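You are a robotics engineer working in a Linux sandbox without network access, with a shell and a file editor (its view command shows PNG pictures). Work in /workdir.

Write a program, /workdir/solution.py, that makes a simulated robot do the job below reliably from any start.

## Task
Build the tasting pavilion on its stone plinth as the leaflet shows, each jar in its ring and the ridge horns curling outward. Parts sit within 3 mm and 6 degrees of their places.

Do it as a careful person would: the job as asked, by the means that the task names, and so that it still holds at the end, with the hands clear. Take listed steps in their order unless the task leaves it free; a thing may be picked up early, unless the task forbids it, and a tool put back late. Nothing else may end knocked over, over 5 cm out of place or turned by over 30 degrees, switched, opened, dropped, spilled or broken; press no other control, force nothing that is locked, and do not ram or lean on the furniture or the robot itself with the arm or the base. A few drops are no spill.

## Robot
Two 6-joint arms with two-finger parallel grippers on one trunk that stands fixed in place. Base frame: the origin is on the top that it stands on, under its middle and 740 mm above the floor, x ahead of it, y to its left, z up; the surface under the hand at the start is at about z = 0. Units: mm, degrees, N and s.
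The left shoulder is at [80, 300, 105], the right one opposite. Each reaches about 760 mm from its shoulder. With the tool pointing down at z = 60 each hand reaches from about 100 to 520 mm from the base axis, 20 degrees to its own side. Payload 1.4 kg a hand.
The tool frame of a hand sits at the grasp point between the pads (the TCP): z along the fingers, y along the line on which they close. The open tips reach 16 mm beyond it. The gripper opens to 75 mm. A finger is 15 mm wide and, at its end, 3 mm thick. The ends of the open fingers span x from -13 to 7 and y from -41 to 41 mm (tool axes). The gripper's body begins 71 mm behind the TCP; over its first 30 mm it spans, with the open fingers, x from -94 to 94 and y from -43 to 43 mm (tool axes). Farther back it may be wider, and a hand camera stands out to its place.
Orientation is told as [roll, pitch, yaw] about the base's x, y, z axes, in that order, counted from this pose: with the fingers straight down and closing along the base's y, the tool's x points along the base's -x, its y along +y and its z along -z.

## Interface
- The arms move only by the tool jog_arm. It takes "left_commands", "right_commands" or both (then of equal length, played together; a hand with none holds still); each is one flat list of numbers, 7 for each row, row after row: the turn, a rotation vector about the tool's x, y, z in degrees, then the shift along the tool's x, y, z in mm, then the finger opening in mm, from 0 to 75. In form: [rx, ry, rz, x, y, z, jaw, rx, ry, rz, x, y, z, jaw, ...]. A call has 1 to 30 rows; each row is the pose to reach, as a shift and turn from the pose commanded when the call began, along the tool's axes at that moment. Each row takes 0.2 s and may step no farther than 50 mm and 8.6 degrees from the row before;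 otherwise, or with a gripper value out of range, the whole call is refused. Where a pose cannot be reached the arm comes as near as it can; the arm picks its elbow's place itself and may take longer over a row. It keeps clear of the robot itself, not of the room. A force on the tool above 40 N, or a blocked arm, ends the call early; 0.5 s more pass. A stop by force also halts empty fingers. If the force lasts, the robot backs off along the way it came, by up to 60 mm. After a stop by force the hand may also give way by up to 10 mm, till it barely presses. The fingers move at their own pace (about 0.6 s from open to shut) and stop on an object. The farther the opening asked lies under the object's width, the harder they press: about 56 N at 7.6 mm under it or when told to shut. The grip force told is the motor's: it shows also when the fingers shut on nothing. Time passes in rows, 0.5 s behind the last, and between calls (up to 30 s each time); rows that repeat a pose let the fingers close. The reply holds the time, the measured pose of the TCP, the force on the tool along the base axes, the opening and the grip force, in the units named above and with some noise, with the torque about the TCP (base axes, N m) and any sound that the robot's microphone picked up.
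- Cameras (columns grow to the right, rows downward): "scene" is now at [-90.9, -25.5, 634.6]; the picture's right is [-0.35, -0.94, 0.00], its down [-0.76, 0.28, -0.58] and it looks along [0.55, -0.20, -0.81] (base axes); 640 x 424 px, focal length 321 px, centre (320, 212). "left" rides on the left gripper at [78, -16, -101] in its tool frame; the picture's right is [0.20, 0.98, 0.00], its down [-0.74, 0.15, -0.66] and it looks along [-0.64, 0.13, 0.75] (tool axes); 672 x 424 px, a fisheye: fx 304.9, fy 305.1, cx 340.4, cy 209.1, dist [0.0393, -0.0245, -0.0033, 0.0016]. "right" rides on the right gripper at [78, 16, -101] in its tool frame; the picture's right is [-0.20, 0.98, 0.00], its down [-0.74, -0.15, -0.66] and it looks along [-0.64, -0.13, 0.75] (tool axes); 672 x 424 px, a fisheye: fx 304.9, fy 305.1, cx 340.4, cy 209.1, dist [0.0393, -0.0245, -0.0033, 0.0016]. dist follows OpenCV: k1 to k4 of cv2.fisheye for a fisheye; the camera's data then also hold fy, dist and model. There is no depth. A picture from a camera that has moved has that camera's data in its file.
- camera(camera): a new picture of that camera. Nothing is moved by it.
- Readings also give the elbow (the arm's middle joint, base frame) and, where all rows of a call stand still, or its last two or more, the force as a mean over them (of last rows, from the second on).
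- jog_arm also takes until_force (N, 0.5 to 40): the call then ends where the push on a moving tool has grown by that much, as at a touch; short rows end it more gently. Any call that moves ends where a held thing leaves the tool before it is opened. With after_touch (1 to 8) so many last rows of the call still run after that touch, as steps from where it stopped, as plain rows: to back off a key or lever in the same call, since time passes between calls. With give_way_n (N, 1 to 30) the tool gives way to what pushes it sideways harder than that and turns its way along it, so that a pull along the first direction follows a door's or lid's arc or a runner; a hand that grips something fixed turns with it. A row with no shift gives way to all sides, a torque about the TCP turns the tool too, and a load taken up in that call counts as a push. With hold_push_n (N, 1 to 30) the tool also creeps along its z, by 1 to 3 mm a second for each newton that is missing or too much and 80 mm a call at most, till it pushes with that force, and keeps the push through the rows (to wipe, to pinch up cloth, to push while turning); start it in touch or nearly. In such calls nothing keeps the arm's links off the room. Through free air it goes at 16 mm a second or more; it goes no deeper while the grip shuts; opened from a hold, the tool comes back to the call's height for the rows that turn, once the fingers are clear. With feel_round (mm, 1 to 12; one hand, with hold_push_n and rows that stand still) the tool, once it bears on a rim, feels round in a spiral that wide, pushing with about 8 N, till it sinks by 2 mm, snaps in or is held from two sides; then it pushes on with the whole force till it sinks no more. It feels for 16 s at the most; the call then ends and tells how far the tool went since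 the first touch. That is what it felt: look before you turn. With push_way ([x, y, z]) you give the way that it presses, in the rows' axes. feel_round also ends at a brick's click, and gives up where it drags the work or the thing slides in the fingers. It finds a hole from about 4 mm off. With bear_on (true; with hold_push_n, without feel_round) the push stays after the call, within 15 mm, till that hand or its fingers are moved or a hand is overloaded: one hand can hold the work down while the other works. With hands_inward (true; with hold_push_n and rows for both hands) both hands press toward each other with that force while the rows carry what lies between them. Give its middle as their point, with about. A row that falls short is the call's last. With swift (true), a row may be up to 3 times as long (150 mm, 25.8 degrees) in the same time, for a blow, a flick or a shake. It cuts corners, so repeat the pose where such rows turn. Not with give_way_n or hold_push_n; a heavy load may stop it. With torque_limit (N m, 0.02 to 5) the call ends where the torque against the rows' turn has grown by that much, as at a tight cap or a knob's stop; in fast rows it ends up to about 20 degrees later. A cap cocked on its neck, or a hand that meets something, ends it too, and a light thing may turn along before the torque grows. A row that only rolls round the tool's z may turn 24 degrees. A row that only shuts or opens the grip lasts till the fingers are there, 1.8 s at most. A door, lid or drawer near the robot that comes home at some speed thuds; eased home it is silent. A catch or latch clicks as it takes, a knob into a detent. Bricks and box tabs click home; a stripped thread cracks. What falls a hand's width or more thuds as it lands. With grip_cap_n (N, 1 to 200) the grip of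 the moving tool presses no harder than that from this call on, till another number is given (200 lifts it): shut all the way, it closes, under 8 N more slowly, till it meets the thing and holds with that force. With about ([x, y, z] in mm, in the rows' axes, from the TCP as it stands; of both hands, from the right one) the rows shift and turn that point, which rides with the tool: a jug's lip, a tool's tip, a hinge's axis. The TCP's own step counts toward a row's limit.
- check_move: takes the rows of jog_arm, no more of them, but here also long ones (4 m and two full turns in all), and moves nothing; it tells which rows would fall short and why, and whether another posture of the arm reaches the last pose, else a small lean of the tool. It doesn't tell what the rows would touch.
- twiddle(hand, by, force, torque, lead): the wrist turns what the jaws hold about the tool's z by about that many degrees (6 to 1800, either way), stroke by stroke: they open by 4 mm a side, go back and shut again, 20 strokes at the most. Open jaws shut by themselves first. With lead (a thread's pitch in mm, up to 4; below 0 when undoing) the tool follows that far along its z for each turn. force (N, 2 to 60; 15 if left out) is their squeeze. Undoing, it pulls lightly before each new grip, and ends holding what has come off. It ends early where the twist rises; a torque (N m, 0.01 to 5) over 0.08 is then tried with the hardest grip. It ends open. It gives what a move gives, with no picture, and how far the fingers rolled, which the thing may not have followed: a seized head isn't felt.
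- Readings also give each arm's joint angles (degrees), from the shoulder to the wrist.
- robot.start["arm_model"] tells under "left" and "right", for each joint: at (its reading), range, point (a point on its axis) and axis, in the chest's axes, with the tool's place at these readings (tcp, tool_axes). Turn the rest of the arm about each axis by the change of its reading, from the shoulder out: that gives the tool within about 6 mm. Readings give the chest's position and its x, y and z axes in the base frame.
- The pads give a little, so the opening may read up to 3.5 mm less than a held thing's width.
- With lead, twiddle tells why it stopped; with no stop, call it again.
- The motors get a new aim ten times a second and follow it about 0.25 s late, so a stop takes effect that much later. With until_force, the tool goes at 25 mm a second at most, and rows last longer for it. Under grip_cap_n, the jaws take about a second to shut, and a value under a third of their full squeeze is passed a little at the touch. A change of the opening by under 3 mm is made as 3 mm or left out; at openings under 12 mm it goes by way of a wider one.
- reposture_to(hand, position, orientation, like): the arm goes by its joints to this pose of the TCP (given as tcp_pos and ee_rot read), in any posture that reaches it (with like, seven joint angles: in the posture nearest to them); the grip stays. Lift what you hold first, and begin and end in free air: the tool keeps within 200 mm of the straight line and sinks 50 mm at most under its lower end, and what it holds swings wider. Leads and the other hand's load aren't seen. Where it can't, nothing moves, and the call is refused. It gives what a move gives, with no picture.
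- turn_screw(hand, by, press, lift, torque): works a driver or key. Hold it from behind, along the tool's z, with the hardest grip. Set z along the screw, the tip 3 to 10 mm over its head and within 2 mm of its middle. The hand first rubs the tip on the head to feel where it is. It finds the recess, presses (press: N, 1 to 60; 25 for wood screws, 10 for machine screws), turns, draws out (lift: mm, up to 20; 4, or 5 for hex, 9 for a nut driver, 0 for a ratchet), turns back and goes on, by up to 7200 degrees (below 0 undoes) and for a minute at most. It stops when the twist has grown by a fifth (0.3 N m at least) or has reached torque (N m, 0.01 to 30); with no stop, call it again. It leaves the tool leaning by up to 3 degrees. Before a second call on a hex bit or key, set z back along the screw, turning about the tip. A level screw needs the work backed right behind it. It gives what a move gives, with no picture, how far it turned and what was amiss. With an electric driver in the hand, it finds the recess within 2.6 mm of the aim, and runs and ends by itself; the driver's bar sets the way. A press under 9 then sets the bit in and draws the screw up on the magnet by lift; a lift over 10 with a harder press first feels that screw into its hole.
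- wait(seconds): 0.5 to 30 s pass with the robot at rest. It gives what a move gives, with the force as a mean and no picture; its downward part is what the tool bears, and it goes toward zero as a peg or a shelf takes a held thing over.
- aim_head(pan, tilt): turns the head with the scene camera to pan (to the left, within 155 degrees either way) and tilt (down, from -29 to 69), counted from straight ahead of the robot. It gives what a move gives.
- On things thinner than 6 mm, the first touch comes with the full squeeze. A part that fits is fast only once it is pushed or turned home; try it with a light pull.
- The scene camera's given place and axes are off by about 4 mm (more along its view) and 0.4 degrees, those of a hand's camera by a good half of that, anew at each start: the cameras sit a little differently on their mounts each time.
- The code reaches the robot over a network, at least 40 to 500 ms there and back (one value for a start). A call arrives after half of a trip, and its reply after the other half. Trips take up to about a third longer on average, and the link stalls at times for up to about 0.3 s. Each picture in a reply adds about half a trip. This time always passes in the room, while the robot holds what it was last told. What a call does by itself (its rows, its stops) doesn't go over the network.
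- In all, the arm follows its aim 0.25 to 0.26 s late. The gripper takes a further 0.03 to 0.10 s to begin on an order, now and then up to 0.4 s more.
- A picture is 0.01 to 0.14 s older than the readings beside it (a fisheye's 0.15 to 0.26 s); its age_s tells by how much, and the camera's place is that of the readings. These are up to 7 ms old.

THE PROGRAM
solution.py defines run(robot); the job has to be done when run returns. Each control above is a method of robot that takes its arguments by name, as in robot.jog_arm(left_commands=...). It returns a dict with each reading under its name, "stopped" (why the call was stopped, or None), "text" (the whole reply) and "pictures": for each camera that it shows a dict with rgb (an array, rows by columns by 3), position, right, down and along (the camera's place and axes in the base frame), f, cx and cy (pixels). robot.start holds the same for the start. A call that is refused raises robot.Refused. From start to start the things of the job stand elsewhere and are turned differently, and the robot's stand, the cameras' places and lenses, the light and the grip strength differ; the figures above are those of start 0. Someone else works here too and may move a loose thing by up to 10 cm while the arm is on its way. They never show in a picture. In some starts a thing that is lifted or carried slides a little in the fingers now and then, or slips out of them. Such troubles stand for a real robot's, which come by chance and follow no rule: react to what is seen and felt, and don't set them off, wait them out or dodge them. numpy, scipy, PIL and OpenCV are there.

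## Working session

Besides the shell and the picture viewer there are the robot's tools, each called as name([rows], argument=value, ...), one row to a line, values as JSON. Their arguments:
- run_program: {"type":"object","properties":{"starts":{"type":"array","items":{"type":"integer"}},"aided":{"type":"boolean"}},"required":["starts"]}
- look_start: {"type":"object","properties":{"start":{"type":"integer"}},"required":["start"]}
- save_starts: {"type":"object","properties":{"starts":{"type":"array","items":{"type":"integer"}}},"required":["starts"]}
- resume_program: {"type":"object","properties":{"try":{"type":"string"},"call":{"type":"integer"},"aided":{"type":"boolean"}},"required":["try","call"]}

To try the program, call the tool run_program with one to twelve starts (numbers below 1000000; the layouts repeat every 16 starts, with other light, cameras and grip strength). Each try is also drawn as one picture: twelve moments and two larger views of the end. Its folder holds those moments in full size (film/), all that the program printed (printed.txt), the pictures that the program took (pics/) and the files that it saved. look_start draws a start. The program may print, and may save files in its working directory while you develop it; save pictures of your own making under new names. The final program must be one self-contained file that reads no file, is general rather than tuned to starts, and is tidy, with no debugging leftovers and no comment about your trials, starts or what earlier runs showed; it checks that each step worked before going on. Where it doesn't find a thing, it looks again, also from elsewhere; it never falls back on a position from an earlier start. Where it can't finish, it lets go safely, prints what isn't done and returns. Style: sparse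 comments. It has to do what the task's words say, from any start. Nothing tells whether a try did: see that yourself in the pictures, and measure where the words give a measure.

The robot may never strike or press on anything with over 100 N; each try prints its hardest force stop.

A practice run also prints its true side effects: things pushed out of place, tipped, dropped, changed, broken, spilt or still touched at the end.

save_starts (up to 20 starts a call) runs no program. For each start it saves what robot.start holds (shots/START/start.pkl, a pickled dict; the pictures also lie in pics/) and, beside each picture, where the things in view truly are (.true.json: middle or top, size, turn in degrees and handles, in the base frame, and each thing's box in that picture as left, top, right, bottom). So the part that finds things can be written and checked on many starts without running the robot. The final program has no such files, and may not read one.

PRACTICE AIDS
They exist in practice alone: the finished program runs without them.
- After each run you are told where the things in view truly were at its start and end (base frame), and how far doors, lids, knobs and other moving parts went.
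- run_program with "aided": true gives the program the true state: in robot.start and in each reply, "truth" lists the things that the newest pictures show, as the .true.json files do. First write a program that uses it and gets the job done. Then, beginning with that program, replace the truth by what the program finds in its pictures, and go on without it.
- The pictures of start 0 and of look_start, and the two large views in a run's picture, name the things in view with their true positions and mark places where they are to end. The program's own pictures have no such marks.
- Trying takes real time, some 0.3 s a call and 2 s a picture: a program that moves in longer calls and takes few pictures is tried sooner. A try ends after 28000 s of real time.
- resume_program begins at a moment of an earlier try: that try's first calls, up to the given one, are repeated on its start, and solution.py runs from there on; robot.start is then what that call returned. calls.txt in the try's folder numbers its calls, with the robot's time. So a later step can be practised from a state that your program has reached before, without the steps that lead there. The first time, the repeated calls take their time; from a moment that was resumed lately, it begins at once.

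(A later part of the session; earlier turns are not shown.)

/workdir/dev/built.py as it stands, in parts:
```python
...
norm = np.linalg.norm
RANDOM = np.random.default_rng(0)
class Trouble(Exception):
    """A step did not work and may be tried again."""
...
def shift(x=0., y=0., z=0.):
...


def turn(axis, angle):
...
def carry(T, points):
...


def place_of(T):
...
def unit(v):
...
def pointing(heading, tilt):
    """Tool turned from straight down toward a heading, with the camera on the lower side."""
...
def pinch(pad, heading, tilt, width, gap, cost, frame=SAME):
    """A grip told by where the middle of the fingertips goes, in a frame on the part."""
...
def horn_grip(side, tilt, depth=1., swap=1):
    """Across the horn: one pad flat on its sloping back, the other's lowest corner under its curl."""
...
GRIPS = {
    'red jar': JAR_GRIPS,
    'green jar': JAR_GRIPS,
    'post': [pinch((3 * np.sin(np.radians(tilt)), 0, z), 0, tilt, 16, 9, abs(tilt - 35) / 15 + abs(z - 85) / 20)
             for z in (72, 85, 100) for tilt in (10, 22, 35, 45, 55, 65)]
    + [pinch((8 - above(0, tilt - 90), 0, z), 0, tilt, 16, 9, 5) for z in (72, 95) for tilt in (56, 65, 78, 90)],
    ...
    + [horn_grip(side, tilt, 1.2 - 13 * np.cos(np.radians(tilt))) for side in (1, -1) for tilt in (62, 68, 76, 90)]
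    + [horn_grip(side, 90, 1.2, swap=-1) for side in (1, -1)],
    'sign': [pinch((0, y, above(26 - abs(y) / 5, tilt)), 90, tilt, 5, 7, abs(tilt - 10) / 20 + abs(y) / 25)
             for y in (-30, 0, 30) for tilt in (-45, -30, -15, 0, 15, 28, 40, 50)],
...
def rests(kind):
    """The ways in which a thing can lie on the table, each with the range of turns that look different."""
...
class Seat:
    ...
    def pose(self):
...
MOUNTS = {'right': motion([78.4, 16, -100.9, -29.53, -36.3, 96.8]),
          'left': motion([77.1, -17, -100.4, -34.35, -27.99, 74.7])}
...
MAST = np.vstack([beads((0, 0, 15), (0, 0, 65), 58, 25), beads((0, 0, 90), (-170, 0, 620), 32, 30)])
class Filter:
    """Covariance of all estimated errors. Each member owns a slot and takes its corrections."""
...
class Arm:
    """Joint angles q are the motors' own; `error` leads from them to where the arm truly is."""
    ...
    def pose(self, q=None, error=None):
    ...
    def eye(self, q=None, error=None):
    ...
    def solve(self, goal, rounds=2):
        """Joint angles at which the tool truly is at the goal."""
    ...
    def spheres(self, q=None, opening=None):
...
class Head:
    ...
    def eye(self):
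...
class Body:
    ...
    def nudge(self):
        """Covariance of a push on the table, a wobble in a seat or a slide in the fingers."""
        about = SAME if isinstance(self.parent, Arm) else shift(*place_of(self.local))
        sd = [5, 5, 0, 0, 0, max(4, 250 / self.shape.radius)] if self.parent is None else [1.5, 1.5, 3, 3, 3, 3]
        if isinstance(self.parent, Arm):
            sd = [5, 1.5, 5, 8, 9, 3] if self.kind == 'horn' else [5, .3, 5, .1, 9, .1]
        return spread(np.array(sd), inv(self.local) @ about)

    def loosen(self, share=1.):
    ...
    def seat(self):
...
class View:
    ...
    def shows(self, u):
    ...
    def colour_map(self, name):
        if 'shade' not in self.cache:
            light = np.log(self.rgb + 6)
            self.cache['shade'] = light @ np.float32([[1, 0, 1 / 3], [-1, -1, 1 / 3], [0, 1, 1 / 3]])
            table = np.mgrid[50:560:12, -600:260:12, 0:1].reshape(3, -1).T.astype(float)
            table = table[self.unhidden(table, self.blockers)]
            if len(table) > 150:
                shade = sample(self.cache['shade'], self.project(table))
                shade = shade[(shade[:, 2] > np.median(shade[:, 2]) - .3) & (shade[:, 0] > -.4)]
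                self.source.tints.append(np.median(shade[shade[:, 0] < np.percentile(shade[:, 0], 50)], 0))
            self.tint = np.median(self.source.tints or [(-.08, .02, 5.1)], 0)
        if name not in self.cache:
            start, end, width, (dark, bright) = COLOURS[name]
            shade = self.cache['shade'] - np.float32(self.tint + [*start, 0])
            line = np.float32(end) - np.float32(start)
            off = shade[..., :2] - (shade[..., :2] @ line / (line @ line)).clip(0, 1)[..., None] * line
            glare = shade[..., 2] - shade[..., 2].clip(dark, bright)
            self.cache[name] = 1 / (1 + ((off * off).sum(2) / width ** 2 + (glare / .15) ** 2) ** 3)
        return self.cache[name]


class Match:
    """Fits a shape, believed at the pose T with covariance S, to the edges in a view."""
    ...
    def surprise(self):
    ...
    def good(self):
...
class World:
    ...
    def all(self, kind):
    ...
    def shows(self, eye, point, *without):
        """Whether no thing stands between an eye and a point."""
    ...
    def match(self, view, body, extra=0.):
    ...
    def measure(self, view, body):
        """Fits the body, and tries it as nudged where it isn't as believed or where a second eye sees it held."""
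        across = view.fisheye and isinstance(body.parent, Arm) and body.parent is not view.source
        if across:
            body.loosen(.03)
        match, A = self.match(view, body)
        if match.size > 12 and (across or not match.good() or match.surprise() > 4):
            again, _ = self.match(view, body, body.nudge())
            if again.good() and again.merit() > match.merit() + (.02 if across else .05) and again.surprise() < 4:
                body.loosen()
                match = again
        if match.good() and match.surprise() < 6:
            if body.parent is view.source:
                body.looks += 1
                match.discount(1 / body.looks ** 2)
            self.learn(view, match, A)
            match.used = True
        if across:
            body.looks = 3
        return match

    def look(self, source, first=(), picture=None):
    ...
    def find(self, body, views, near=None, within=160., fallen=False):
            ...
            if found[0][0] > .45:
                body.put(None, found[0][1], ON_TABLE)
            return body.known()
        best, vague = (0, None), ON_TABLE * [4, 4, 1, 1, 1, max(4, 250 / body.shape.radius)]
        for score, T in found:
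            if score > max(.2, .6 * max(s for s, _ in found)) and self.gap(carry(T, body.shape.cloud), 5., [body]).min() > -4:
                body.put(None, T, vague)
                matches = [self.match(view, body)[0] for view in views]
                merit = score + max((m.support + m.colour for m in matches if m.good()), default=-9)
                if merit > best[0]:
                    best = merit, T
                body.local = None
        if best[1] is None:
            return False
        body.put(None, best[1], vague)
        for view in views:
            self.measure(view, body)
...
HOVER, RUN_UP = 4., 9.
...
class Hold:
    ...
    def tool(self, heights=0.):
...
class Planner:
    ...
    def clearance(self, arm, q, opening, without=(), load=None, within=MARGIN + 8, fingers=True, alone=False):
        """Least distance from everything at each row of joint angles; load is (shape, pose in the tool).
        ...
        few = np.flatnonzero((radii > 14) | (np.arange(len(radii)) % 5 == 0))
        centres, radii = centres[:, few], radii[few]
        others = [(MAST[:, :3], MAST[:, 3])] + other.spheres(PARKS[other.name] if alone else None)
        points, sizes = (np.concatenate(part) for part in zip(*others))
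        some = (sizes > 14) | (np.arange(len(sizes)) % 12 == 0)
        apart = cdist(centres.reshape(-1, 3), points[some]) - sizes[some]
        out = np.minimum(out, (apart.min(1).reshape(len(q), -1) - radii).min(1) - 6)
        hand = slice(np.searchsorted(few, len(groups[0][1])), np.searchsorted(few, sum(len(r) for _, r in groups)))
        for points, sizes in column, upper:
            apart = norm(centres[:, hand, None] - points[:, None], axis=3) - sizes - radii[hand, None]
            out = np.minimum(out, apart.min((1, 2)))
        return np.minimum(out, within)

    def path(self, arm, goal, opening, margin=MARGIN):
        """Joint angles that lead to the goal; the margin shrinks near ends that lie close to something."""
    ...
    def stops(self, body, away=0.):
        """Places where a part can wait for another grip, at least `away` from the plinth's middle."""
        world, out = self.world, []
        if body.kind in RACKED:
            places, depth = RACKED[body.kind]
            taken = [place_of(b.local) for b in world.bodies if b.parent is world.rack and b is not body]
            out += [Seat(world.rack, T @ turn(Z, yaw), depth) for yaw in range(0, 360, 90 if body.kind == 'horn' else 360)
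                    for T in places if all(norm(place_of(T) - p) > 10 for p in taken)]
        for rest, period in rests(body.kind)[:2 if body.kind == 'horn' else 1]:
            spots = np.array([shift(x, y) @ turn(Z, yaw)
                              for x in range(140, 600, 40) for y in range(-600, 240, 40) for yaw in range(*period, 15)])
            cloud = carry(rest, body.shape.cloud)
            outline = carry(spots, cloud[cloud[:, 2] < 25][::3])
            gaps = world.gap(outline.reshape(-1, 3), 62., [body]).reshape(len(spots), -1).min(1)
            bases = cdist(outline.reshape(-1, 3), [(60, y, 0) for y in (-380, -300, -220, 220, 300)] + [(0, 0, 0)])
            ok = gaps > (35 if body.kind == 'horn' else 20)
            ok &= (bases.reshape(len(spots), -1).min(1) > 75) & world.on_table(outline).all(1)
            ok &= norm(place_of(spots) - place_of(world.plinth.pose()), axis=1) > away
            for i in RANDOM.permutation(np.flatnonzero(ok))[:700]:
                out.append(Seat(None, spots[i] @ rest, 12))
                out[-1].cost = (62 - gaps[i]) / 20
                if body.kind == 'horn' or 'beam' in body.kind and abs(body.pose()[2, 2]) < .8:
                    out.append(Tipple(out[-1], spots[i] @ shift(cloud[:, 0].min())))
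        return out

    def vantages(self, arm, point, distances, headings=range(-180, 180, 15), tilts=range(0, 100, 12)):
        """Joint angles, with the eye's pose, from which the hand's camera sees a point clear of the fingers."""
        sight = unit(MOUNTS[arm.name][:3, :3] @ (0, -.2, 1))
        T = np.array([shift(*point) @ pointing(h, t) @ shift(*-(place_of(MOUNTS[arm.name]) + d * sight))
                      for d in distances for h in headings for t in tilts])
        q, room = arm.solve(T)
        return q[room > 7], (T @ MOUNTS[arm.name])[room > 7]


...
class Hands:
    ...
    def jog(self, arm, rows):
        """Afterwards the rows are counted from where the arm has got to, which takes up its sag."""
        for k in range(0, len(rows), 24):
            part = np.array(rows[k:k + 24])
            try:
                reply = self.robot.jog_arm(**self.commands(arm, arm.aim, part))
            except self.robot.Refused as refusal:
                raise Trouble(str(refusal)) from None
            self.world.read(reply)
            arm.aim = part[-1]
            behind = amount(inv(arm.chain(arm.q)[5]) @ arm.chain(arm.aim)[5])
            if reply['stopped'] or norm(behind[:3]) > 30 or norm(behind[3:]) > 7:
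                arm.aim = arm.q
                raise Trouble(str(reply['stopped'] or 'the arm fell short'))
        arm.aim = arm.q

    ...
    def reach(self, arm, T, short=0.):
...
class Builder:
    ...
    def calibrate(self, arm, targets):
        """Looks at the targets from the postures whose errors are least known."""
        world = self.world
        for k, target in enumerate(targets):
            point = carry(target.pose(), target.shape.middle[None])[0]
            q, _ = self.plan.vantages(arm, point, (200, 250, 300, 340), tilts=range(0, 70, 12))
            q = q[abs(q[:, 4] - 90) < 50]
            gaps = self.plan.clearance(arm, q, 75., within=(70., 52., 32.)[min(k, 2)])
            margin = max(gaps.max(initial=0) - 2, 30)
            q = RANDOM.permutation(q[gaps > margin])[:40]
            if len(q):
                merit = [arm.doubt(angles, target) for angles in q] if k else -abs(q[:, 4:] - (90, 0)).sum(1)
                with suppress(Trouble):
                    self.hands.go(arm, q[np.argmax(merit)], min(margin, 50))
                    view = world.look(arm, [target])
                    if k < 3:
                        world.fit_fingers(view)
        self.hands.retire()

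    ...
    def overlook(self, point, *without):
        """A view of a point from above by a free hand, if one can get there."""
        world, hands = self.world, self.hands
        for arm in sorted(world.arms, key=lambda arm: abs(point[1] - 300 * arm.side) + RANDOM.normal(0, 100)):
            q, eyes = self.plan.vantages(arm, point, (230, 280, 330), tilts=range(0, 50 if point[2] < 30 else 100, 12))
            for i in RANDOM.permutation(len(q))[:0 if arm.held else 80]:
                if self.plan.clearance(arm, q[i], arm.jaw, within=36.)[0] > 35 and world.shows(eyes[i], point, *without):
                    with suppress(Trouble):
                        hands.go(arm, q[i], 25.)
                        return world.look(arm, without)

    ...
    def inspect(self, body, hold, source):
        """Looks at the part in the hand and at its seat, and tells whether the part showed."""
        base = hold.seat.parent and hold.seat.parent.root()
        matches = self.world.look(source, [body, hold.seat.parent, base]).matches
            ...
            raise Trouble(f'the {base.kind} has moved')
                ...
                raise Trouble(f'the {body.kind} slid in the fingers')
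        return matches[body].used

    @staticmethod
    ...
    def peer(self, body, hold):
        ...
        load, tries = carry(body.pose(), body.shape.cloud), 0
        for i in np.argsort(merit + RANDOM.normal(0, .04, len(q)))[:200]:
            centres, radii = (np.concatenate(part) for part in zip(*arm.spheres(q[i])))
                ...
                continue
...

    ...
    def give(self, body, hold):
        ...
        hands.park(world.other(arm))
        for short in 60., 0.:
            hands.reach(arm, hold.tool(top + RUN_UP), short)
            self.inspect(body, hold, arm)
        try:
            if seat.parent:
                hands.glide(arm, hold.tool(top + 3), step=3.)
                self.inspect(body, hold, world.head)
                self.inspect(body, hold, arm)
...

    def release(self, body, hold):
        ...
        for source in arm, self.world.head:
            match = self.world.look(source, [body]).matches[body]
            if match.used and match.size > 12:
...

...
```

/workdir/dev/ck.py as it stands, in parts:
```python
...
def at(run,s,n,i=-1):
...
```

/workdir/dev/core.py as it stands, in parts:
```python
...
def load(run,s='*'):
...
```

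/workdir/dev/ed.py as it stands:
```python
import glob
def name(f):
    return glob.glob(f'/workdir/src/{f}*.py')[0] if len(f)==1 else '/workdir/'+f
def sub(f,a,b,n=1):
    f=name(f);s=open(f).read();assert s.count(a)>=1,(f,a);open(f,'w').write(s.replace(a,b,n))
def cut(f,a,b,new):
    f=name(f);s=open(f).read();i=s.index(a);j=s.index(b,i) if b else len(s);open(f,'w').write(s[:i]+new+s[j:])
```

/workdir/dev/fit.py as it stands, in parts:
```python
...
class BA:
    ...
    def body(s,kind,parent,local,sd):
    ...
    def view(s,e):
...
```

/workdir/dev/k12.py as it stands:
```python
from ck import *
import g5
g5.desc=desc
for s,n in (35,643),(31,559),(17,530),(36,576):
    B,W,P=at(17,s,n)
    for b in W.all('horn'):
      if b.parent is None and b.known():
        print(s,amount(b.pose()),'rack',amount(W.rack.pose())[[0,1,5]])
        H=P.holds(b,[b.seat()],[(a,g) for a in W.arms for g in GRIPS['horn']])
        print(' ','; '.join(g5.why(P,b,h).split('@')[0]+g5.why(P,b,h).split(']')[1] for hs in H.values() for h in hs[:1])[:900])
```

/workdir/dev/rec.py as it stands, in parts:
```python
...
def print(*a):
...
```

```bash
cd /workdir; grep -B9 -A14 "NOTE 614" runs/017_start31/story.txt | cut -c1-150 | grep -v NOTE; grep -n "^61[0-5]\b\|^ *61[0-5] " runs/017_start31/calls.txt | cut -c1-200; cd dev; cat > k13.py <<'E'
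from ck import *
for s,n,m in (17,530,567),(36,576,612):
    L=load(17,str(s));i=max(k for k,e in enumerate(L) if e['n']<=m+8 and e['cam']=='right');B,W,P=at(17,s,n,i);a=W.arms[0]
    for k in range(i-2,i+1):
        a.q=L[k]['pre']['q'][0];col,up,*rest=a.spheres(a.q,25.);c,r=rest[-1];c2,r2=rest[1]
        print(L[k]['n'],a.q.round(),place_of(a.pose()).round(),[[(cdist(c,p)-r[:,None]-s_).min().round() for p,s_ in (col,up,(MAST[:,:3],MAST[:,3]))] for c,r in rest])
E
python k13.py | sed 's/np.float64//g'
```

```text
  route l15:6@[285.  49.] l15:9l6@[ 324. -179.]
    look 212 n602 left rack(749,0.72,0.98,1.0) horn(50,0.73,0.77,1.0)
    look 213 n604 left rack(244,0.71,0.96,2.5) horn(48,0.75,0.37,1.3)
    look 214 n606 left rack(442,0.69,0.98,1.2) horn(47,0.74,0.47,1.4)
      off h0.0: side 1.04 up 0.37
      off h0.0: side 0.39 up 19.95
    look 215 n613 left horn(51,0.75,0.84,0.6)
  took horn 10.4 in hand [ 1.45 -0.23 -0.47  0.29 -1.19 -1.09]
  route - l*:14l6@[ 324. -178.]
stopped in row 5 (left hand): the held thing left the tool; the commanded pose is now the measured one; trying again
the horn has slipped from the fingers
    look 216 n615 left 
  find horn False
    look 217 n618 scene 
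  find horn [277.57 -12.25   4.   -57.52 -76.03 -57.52]
    look 218 n621 right 
  find horn [257.51  16.27   4.    25.98  87.25 -25.98]
    look 219 n622 scene 
no way to bring the horn; trying again
    look 220 n623 scene 
no way to bring the horn; trying again
    look 221 n624 scene 
no way to bring the horn; trying again
610:610 1193.9 s jog_arm
611:611 1195.5 s jog_arm
612:612 1197.5 s jog_arm
613:613 1197.7 s camera
614:614 1200.5 s jog_arm
615:615 1200.6 s camera
563 [ 75. -41. 122.  82.  89. -72.] [ 136. -186.  163.] [[(165.0), (-105.0), (207.0)], [(178.0), (171.0), (154.0)], [(134.0), (123.0), (183.0)], [(63.0), (77.0), (132.0)]]
565 [ 77. -32. 139.  71.  90. -71.] [ 130. -196.   69.] [[(138.0), (-105.0), (156.0)], [(118.0), (127.0), (108.0)], [(72.0), (79.0), (146.0)], [(19.0), (40.0), (89.0)]]
567 [ 76. -32. 146.  64.  90. -72.] [ 133. -198.   39.] [[(113.0), (-105.0), (154.0)], [(98.0), (112.0), (104.0)], [(51.0), (64.0), (138.0)], [(9.0), (39.0), (81.0)]]
608 [ 52. -32. 121.  80.  88. -72.] [ 176. -190.  157.] [[(166.0), (-105.0), (214.0)], [(195.0), (175.0), (203.0)], [(149.0), (138.0), (198.0)], [(91.0), (97.0), (154.0)]]
610 [ 66. -30. 140.  74.  90. -76.] [ 134. -204.   68.] [[(138.0), (-105.0), (162.0)], [(120.0), (129.0), (129.0)], [(74.0), (81.0), (151.0)], [(24.0), (46.0), (97.0)]]
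612 [ 67. -28. 146.  66.  90. -75.] [ 133. -200.   38.] [[(117.0), (-105.0), (153.0)], [(106.0), (119.0), (117.0)], [(58.0), (71.0), (135.0)], [(20.0), (49.0), (82.0)]]
```

```bash
cd /workdir; grep -B22 -A8 -m1 "put horn \[ *1\.[0-9]* *3" runs/017_start34/story.txt | cut -c1-130 | sed 's/  */ /g'; awk '/^== horn/{f=1} f' runs/017_start43/story.txt | grep -A32 -m1 "route - l\*:5@\[ 277" | cut -c1-110 | sed 's/  */ /g' | tr '\n' '|'
```

```text
 look 194 n544 right horn(63,0.68,0.84,0.9)
 took horn 10.2 in hand [ 0.5 0.14 -0.35 -0.04 -1.45 0.11]
 route - r*:1@[ 317. -226.]
 look 195 n546 right plin!(0,0.00,0.00,0.0) stee(154,0.75,0.96,0.9) horn(63,0.65,0.86,0.6)
 look 196 n548 right plin!(0,0.00,0.00,0.0) stee(110,0.74,0.97,1.2) horn(63,0.68,0.84,0.2)
 look 197 n550 scene plin(209,0.78,0.85,0.2) stee(58,0.76,0.87,1.7) horn!(7,0.77,0.50,0.3)
 look 198 n551 right plin!(0,0.00,0.00,0.0) stee(115,0.75,0.96,1.1) horn(62,0.67,0.83,0.1)
 look 199 n554 left plin!(0,0.00,0.00,0.0) stee(140,0.71,1.00,3.3) horn(34,0.73,0.86,1.7)
 off h15.0: side 1.34 up 21.40
 off h15.0: side 1.20 up 12.46
 off h15.0: side 1.18 up 15.53
 off h15.0: side 0.88 up 14.70
 off h15.0: side 0.17 up 15.13
 off h7.1: side 0.69 up 7.69
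 off h-0.8: side 0.66 up 0.70
 off h0.0: side 0.66 up 0.70
 off h0.0: side 0.53 up -0.49
 look 200 n564 right stee(137,0.74,0.97,1.2) horn(29,0.64,0.84,0.1)
 off h0.0: side 0.34 up 0.24
 off h0.0: side 0.34 up 0.24
 release [0.34 0.24] [0.2, -0.1, 0.5]
 look 201 n567 right horn(26,0.76,0.78,2.4)
 put horn [ 1.93 3.01 -0.81 -0.24 0.32 0.11]
 look 202 n568 scene 
 route r11:4@[ 318. -224.] r11:3@[ 317. -227.]
 look 203 n569 right plin!(0,0.00,0.00,0.0) horn(32,0.74,0.77,3.5)
 look 204 n571 right plin!(2,0.00,0.00,0.0) horn(40,0.74,0.86,3.6)
 look 205 n573 right plin!(0,0.00,0.00,0.0) horn(41,0.67,0.89,3.8)
 off h0.0: side 0.46 up 0.65
 off h0.0: side 1.87 up 20.55
 look 206 n577 right horn(53,0.70,0.86,2.5)
 route - l*:5@[ 277. -223.]| look 219 n624 left plin!(0,0.00,0.00,0.0) stee!(0,0.00,0.00,0.0) horn(49,0.43,0.70,3.7)| look 220 n626 left plin!(0,0.00,0.00,0.0) stee(108,0.74,0.94,2.5) horn!(50,0.41,0.68,2.1)| look 221 n628 scene plin(206,0.76,0.92,0.1) stee(9,0.79,0.97,0.4) horn!(0,0.00,0.00,0.0)| look 222 n629 left plin!(0,0.00,0.00,0.0) stee(112,0.75,0.93,2.9) horn!(50,0.41,0.68,2.3)| off h15.0: side 1.52 up 18.58| off h15.0: side 1.05 up 17.11| off h15.0: side 0.53 up 16.70| off h15.0: side 0.91 up 17.39| off h15.0: side 1.02 up 16.27| off h15.0: side 0.26 up 15.55| off h7.1: side 1.66 up 9.89| off h-0.8: side 3.04 up 9.56| off h-0.8: side 1.85 up 9.07| off h-0.8: side 1.00 up 9.03| off h0.0: side 1.00 up 9.03| off h0.0: side 0.97 up 9.87| off h0.0: side 1.16 up 21.79|the horn did not go in; trying again| route - l*:3@[ 276. -223.]| look 223 n641 left plin!(0,0.00,0.00,0.0) stee(135,0.73,0.93,2.6) horn(49,0.72,0.76,3.7)| look 224 n643 left plin!(0,0.00,0.00,0.0) stee(155,0.77,0.94,1.9) horn(39,0.75,0.76,0.6)| look 225 n645 scene plin(202,0.76,0.92,0.1) stee(24,0.78,0.94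,0.3) horn!(0,0.00,0.00,0.0)| look 226 n646 left plin!(0,0.00,0.00,0.0) stee(157,0.76,0.95,2.5) horn(43,0.75,0.74,0.2)| off h15.0: side 2.08 up 20.26| off h15.0: side 0.36 up 15.21| off h7.1: side 0.86 up 11.18| off h7.1: side 1.15 up 9.96| off h-0.8: side 1.00 up 8.21| off h-0.8: side 0.62 up 8.21| off h0.0: side 0.62 up 8.21| off h0.0: side 0.36 up 10.69| off h0.0: side 2.19 up 24.76|
```

```bash
cd /workdir/dev; cat > e10.py <<'E'
from ed import *
sub('d','''            self.cache[name] = 1 / (1 + ((off * off).sum(2) / width ** 2 + (glare / .15) ** 2) ** 3)
''','''            self.cache[name] = 1 / (1 + ((off * off).sum(2) / width ** 2 + (glare / .15) ** 2) ** 3)
            if name == 'gold':
                shine = (self.rgb[..., 0] > 240) & (self.rgb[..., 1] > 180) & (self.rgb[..., 0] > self.rgb[..., 2] - 3)
                self.cache[name][shine] = .9
''')
sub('e',"for m in matches if m.good()), default=-9)","for m in matches if m.good() and len(m.skin) > 12), default=-9)")
sub('f','''        for points, sizes in column, upper:
            apart = norm(centres[:, hand, None] - points[:, None], axis=3) - sizes - radii[hand, None]
            out = np.minimum(out, apart.min((1, 2)))''','''        for (points, sizes), guard in (column, 20), (upper, 0):
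            apart = norm(centres[:, hand, None] - points[:, None], axis=3) - sizes - radii[hand, None]
            out = np.minimum(out, apart.min((1, 2)) - guard)''')
sub('f',"(bases.reshape(len(spots), -1).min(1) > 75)","(bases.reshape(len(spots), -1).min(1) > (110 if body.kind == 'horn' else 75))")
sub('g',"""            if reply['stopped'] or norm(behind""","""            if reply['stopped'] or 'would meet' in reply['text'] or norm(behind""")
sub('b','''    + [horn_grip(side, 90, 1.2, swap=-1) for side in (1, -1)],
''','''    + [horn_grip(side, tilt, 1.2 - 13 * np.cos(np.radians(tilt)), -1) for side in (1, -1) for tilt in (46, 54, 70, 90)]
    + [pinch((side * -4.8, 0, 2), heading, 90 * side * (1 - heading / 90), 8, 6, 6) for side in (1, -1) for heading in (0, 180)],
''')
sub('h',"match = self.world.look(source, [body]).matches[body]","match = self.world.look(source, [body, seat.parent]).matches[body]")
E
python e10.py; cat > k14.py <<'E'
from ck import *
for i in range(28,40):
    g=GRIPS['horn'][i];a=Arm('left',Filter())
    print(i,[(round(carry(r@g.pose,a.hull)[:,2].min(),1)) for r,_ in rests('horn')[:2]],end='')
print()
B,W,P=at(17,43,542,222);body=[b for b in W.all('horn') if b.parent is W.arms[1]][0];W.arms[1].held=body;arm=W.arms[0]
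point = carry(body.pose(), body.shape.middle[None] * (1, 1, .5))[0]
q, eyes = P.vantages(arm, point, (170, 220, 280, 340, 420));print(len(q),W.arms[1].q,arm.q)
c=P.clearance(arm,q,arm.jaw,within=26.);print((c>25).sum(),sum(W.shows(e,point,body) for e in eyes[c>25]))
sight, own = unit(point - place_of(eyes)), unit(point - place_of(W.arms[1].eye()))
merit = abs(sight @ own) + norm(point - place_of(eyes), axis=1) / 400 + abs(sight[:, 2] + .3) / 2
o=np.argsort(merit);print(np.flatnonzero(c[o]>25)[:10]);
for i in o[c[o]>25][:5]:
    try:print(q[i].round(),merit[i].round(2),len(P.path(arm,q[i],arm.jaw)))
    except Trouble as e:print(q[i].round(),e)
E
python k14.py | sed 's/np.float64//g'; python z.py 17 43 horn 60 218 219 220 223
```

```text
28 [(9.0), (-123.3)]29 [(7.9), (-120.4)]30 [(5.3), (-107.3)]31 [(1.8), (-113.8)]32 [(-123.3), (9.0)]33 [(-120.4), (7.9)]34 [(-107.3), (5.3)]35 [(-113.8), (1.8)]36 [(1.8), (-113.8)]37 [(1.8), (-113.8)]38 [(-113.8), (1.8)]39 [(-113.8), (1.8)]
5 [-82.26  17.54  85.46  -9.23  28.21 -51.08] [-109.61    3.97   51.66   74.17   90.69   -0.26]
0 0
[]
```

View /workdir/v/a.png

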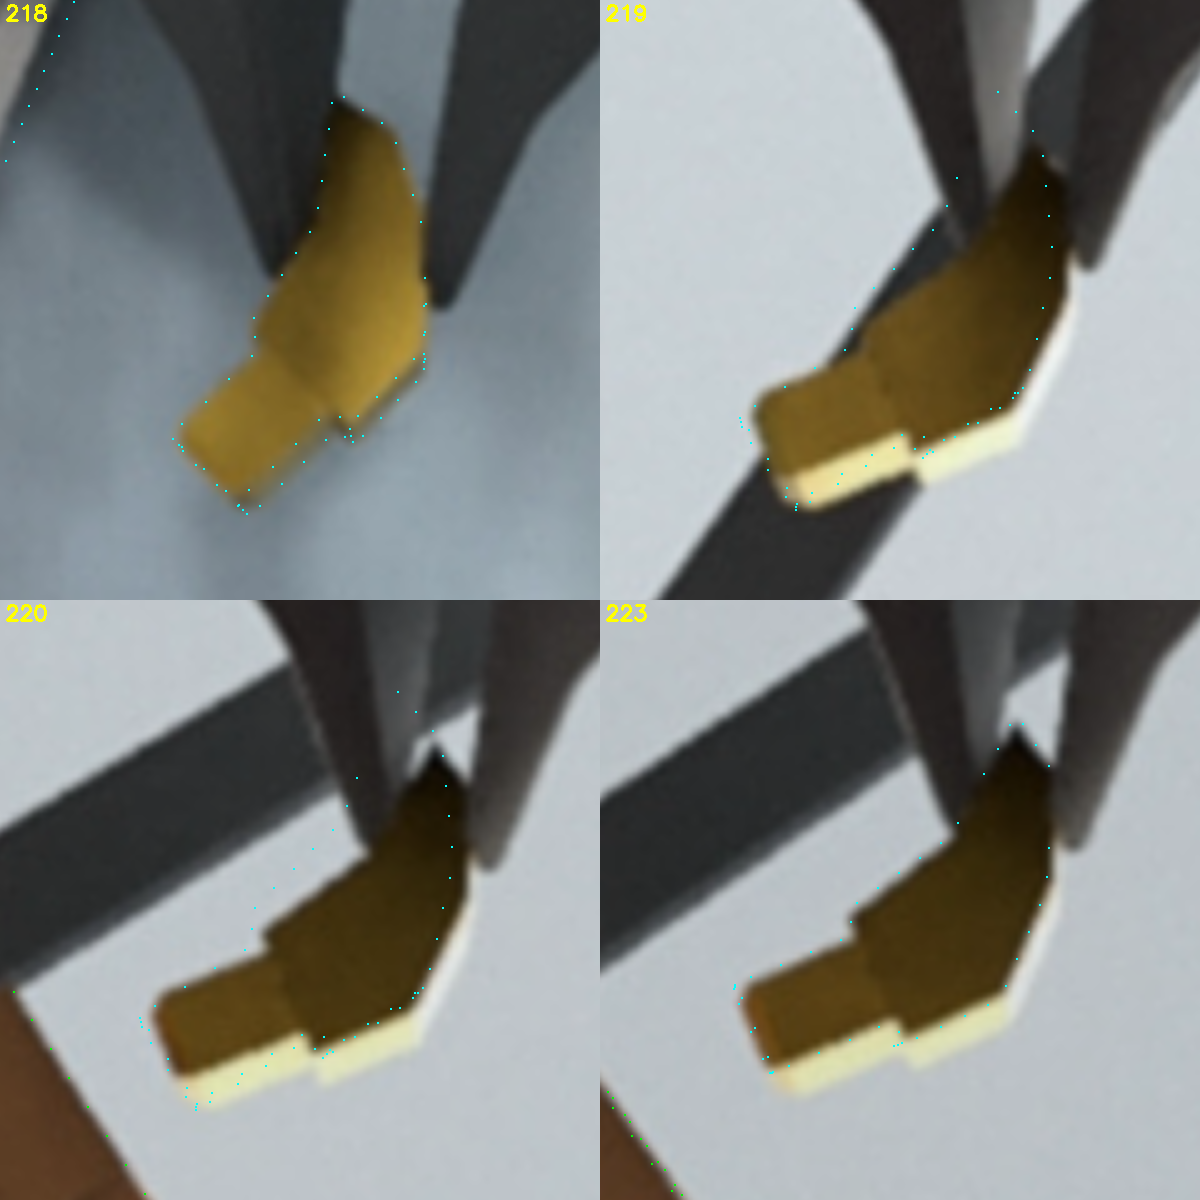

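```bash
cd /workdir/dev; cat > e11.py <<'E'
from ed import *
sub('b',"horn_grip(side, tilt, 1.2 - 13 * np.cos(np.radians(tilt)), -1)","horn_grip(side, tilt, 1.2 - 17 * np.cos(np.radians(tilt)), -1)")
cut('f','    def vantages(',None,'''    def vantages(self, arm, point, distances, tilts, twist=0., count=1500):
        """Joint angles, with the eye's pose, from which the hand's camera sees a point clear of the fingers."""
        heading, tilt, distance, roll, across = (RANDOM.uniform(*ends, count) for ends in (
            (-180, 180), tilts, distances, (-twist, twist), (-twist / 200, twist / 200)))
        sight = carry(MOUNTS[arm.name], unit(np.c_[across, -.2 - abs(across) / 2, np.ones(count)]) * distance[:, None])
        T = shift(*point) @ pointing(heading, tilt) @ turn(Z, roll) @ shift(*-sight.T)
        q, room = arm.solve(T)
        return q[room > 7], (T @ MOUNTS[arm.name])[room > 7]


''')
sub('h',"(200, 250, 300, 340), tilts=range(0, 70, 12))","(200, 340), (0, 62))")
sub('h',"(230, 280, 330), tilts=range(0, 50 if point[2] < 30 else 100, 12))","(230, 330), *(((0, 50), 0) if point[2] < 30 else ((0, 100), 60)))")
sub('h',"(170, 220, 280, 340, 420))","(170, 420), (0, 100), 90, 6000)")
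sub('h',"RANDOM.normal(0, .04, len(q)))[:200]","abs(q[:, 5]) / 900)[:400]")
sub('h','''        for short in 60., 0.:
            hands.reach(arm, hold.tool(top + RUN_UP), short)
            self.inspect(body, hold, arm)
''','''        for short in 60., 0.:
            hands.reach(arm, hold.tool(top + RUN_UP), short)
            seen = self.inspect(body, hold, arm)
        if seat.parent and not seen:
            body.loosen(3.)
            raise Trouble(f'the {body.kind} does not lie in the fingers as it did')
''')
sub('h','''        """Looks at the part in the hand and at its seat, and tells whether the part showed."""''','''        """Looks at the part in the hand and at its seat, and tells whether the part looks as believed."""''')
sub('h',"        return matches[body].used\n","        return matches[body].used or matches[body].size < 20\n")
sub('e',"        if match.good() and match.surprise() < 6:","        if match.good() and match.surprise() < 6 and (match.support > .49 or body.parent is not view.source):")
sub('c',"sd = [5, 1.5, 5, 8, 9, 3] if","sd = [5, 1.5, 5, 10, 10, 8] if")
E
python e11.py; sed -i 's/q, eyes = P.vantages(arm, point, (170, 220, 280, 340, 420))/q, eyes = P.vantages(arm, point, (170, 420), (0, 100), 90, 6000)/; s/a.hull)/a.gripper(25)[:,:3])/' k14.py; python k14.py | sed 's/np.float64//g'; python k12.py;  grep -h "look" ../runs/017_*/story.txt | grep -o "\(post\|horn\|long\|shor\|wide\|stee\|sign\|red \|gree\)([0-9]*,0\.[0-5][0-9]" | awk -F'[(,]' '$2>20 && $3<.53 {print $1, $3}' | sort | uniq -c | tr '\n' ';'
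```

```text
28 [(2.1), (-159.7)]29 [(2.0), (-170.4)]30 [(1.9), (-181.4)]31 [(1.8), (-174.8)]32 [(-159.7), (2.1)]33 [(-170.4), (2.0)]34 [(-181.4), (1.9)]35 [(-174.8), (1.8)]36 [(1.8), (-174.8)]37 [(1.8), (-174.8)]38 [(-174.8), (1.8)]39 [(-174.8), (1.8)]
9 [-82.26  17.54  85.46  -9.23  28.21 -51.08] [-109.61    3.97   51.66   74.17   90.69   -0.26]
2 2
[1 5]
[-38. -33.  98.  80.  25. -69.] 1.19 3
[ 37. -37.  86.  78. 121.  -3.] 1.34 2
35 [318.67 -53.8    4.   -32.73 -85.62 -32.73] rack [183.22  -5.78  17.58]
  r24:inf room7@4 -4.6(handF-rack)@0; r25:inf room5@4 -0.9(handF-rack)@0; r26:14 room2@4 1.8(hand-table)@0; r32:inf room38@0 -15.4(hand-sign)@0; r33:inf room46@0 -11.2(hand-sign)@0; r34:9 room39@4 1.9(hand-table)@0; r35:6 room25@4 1.8(hand-table)@0; r38:8 room27@4 1.8(hand-table)@0; r39:8 room27@4 1.8(hand-table)@0; l32:inf room43@0 -51.5(self)@0; l33:11 room51@0 -62.5(self)@4; l34:9 room36@4 -60.3(self)@4; l35:7 room16@4 -76.4(self)@4; l38:12 room8@4 -74.9(self)@4
31 [257.32  16.01   3.99  25.44  87.36 -25.44] rack [322.97 144.62  -8.6 ]
  r20:inf room15@0 -38.0(neck-wideroof)@4; r21:inf room13@0 -38.8(neck-wideroof)@2; r22:inf room10@0 -27.2(neck-wideroof)@0; r23:inf room4@0 -1.8(hand-longbeam)@4; r28:inf room34@4 -31.8(neck-wideroof)@0; r29:inf room42@4 -17.2(hand-redjar)@4; r30:inf room37@4 -2.9(hand-shortbeam)@4; r31:inf room24@4 -19.8(hand-wideroof)@4; r36:9 room25@4 1.3(handF-rack)@0; r37:inf room25@4 -0.4(handF-rack)@0; l23:inf room21@4 -72.0(self)@4; l36:inf room24@4 -78.9(self)@4
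17 [ 108.8  -138.8     6.1   -29.58  110.4  -110.4 ] rack [192.5   38.79  23.01]
  r14:inf room8@0 -48.6(self)@2; r15:inf room2@0 -52.0(self)@4; r38:inf room6@4 -111.0(wrist-table)@0; r39:inf room14@0 -110.6(wrist-table)@0
36 [  62.76 -174.09    3.75   60.42   40.46   58.87] rack [234.54  20.12  -1.56]
  r6:inf room17@4 -41.7(wrist-wideroof)@3; r7:inf room19@4 -40.3(wrist-wideroof)@2
      1 gree 0.49;      1 gree 0.52;      1 horn 0.43;      2 horn 0.52;      1 sign 0.52;
```

```bash
cd /workdir && ls && wc -l src/*.py && cat mk.sh && ./mk.sh full && ls runs | tail -8
```

```text
dev
mk.sh
mont.py
pics
rs.sh
runs
shots
solution.py
src
start0
v
   209 src/a_geometry.py
   189 src/b_parts.py
   258 src/c_robot.py
   334 src/d_vision.py
   168 src/e_world.py
   296 src/f_plan.py
   122 src/g_act.py
   460 src/h_build.py
  2036 total
#!/bin/bash
cd /workdir; cat src/[a-z]_*.py dev/rec.py dev/$1.py > solution.py; python -m pyflakes solution.py 2>/dev/null | head; python -c "import solution"
016_start20
016_start27
017_start17
017_start31
017_start34
017_start35
017_start36
017_start43
```

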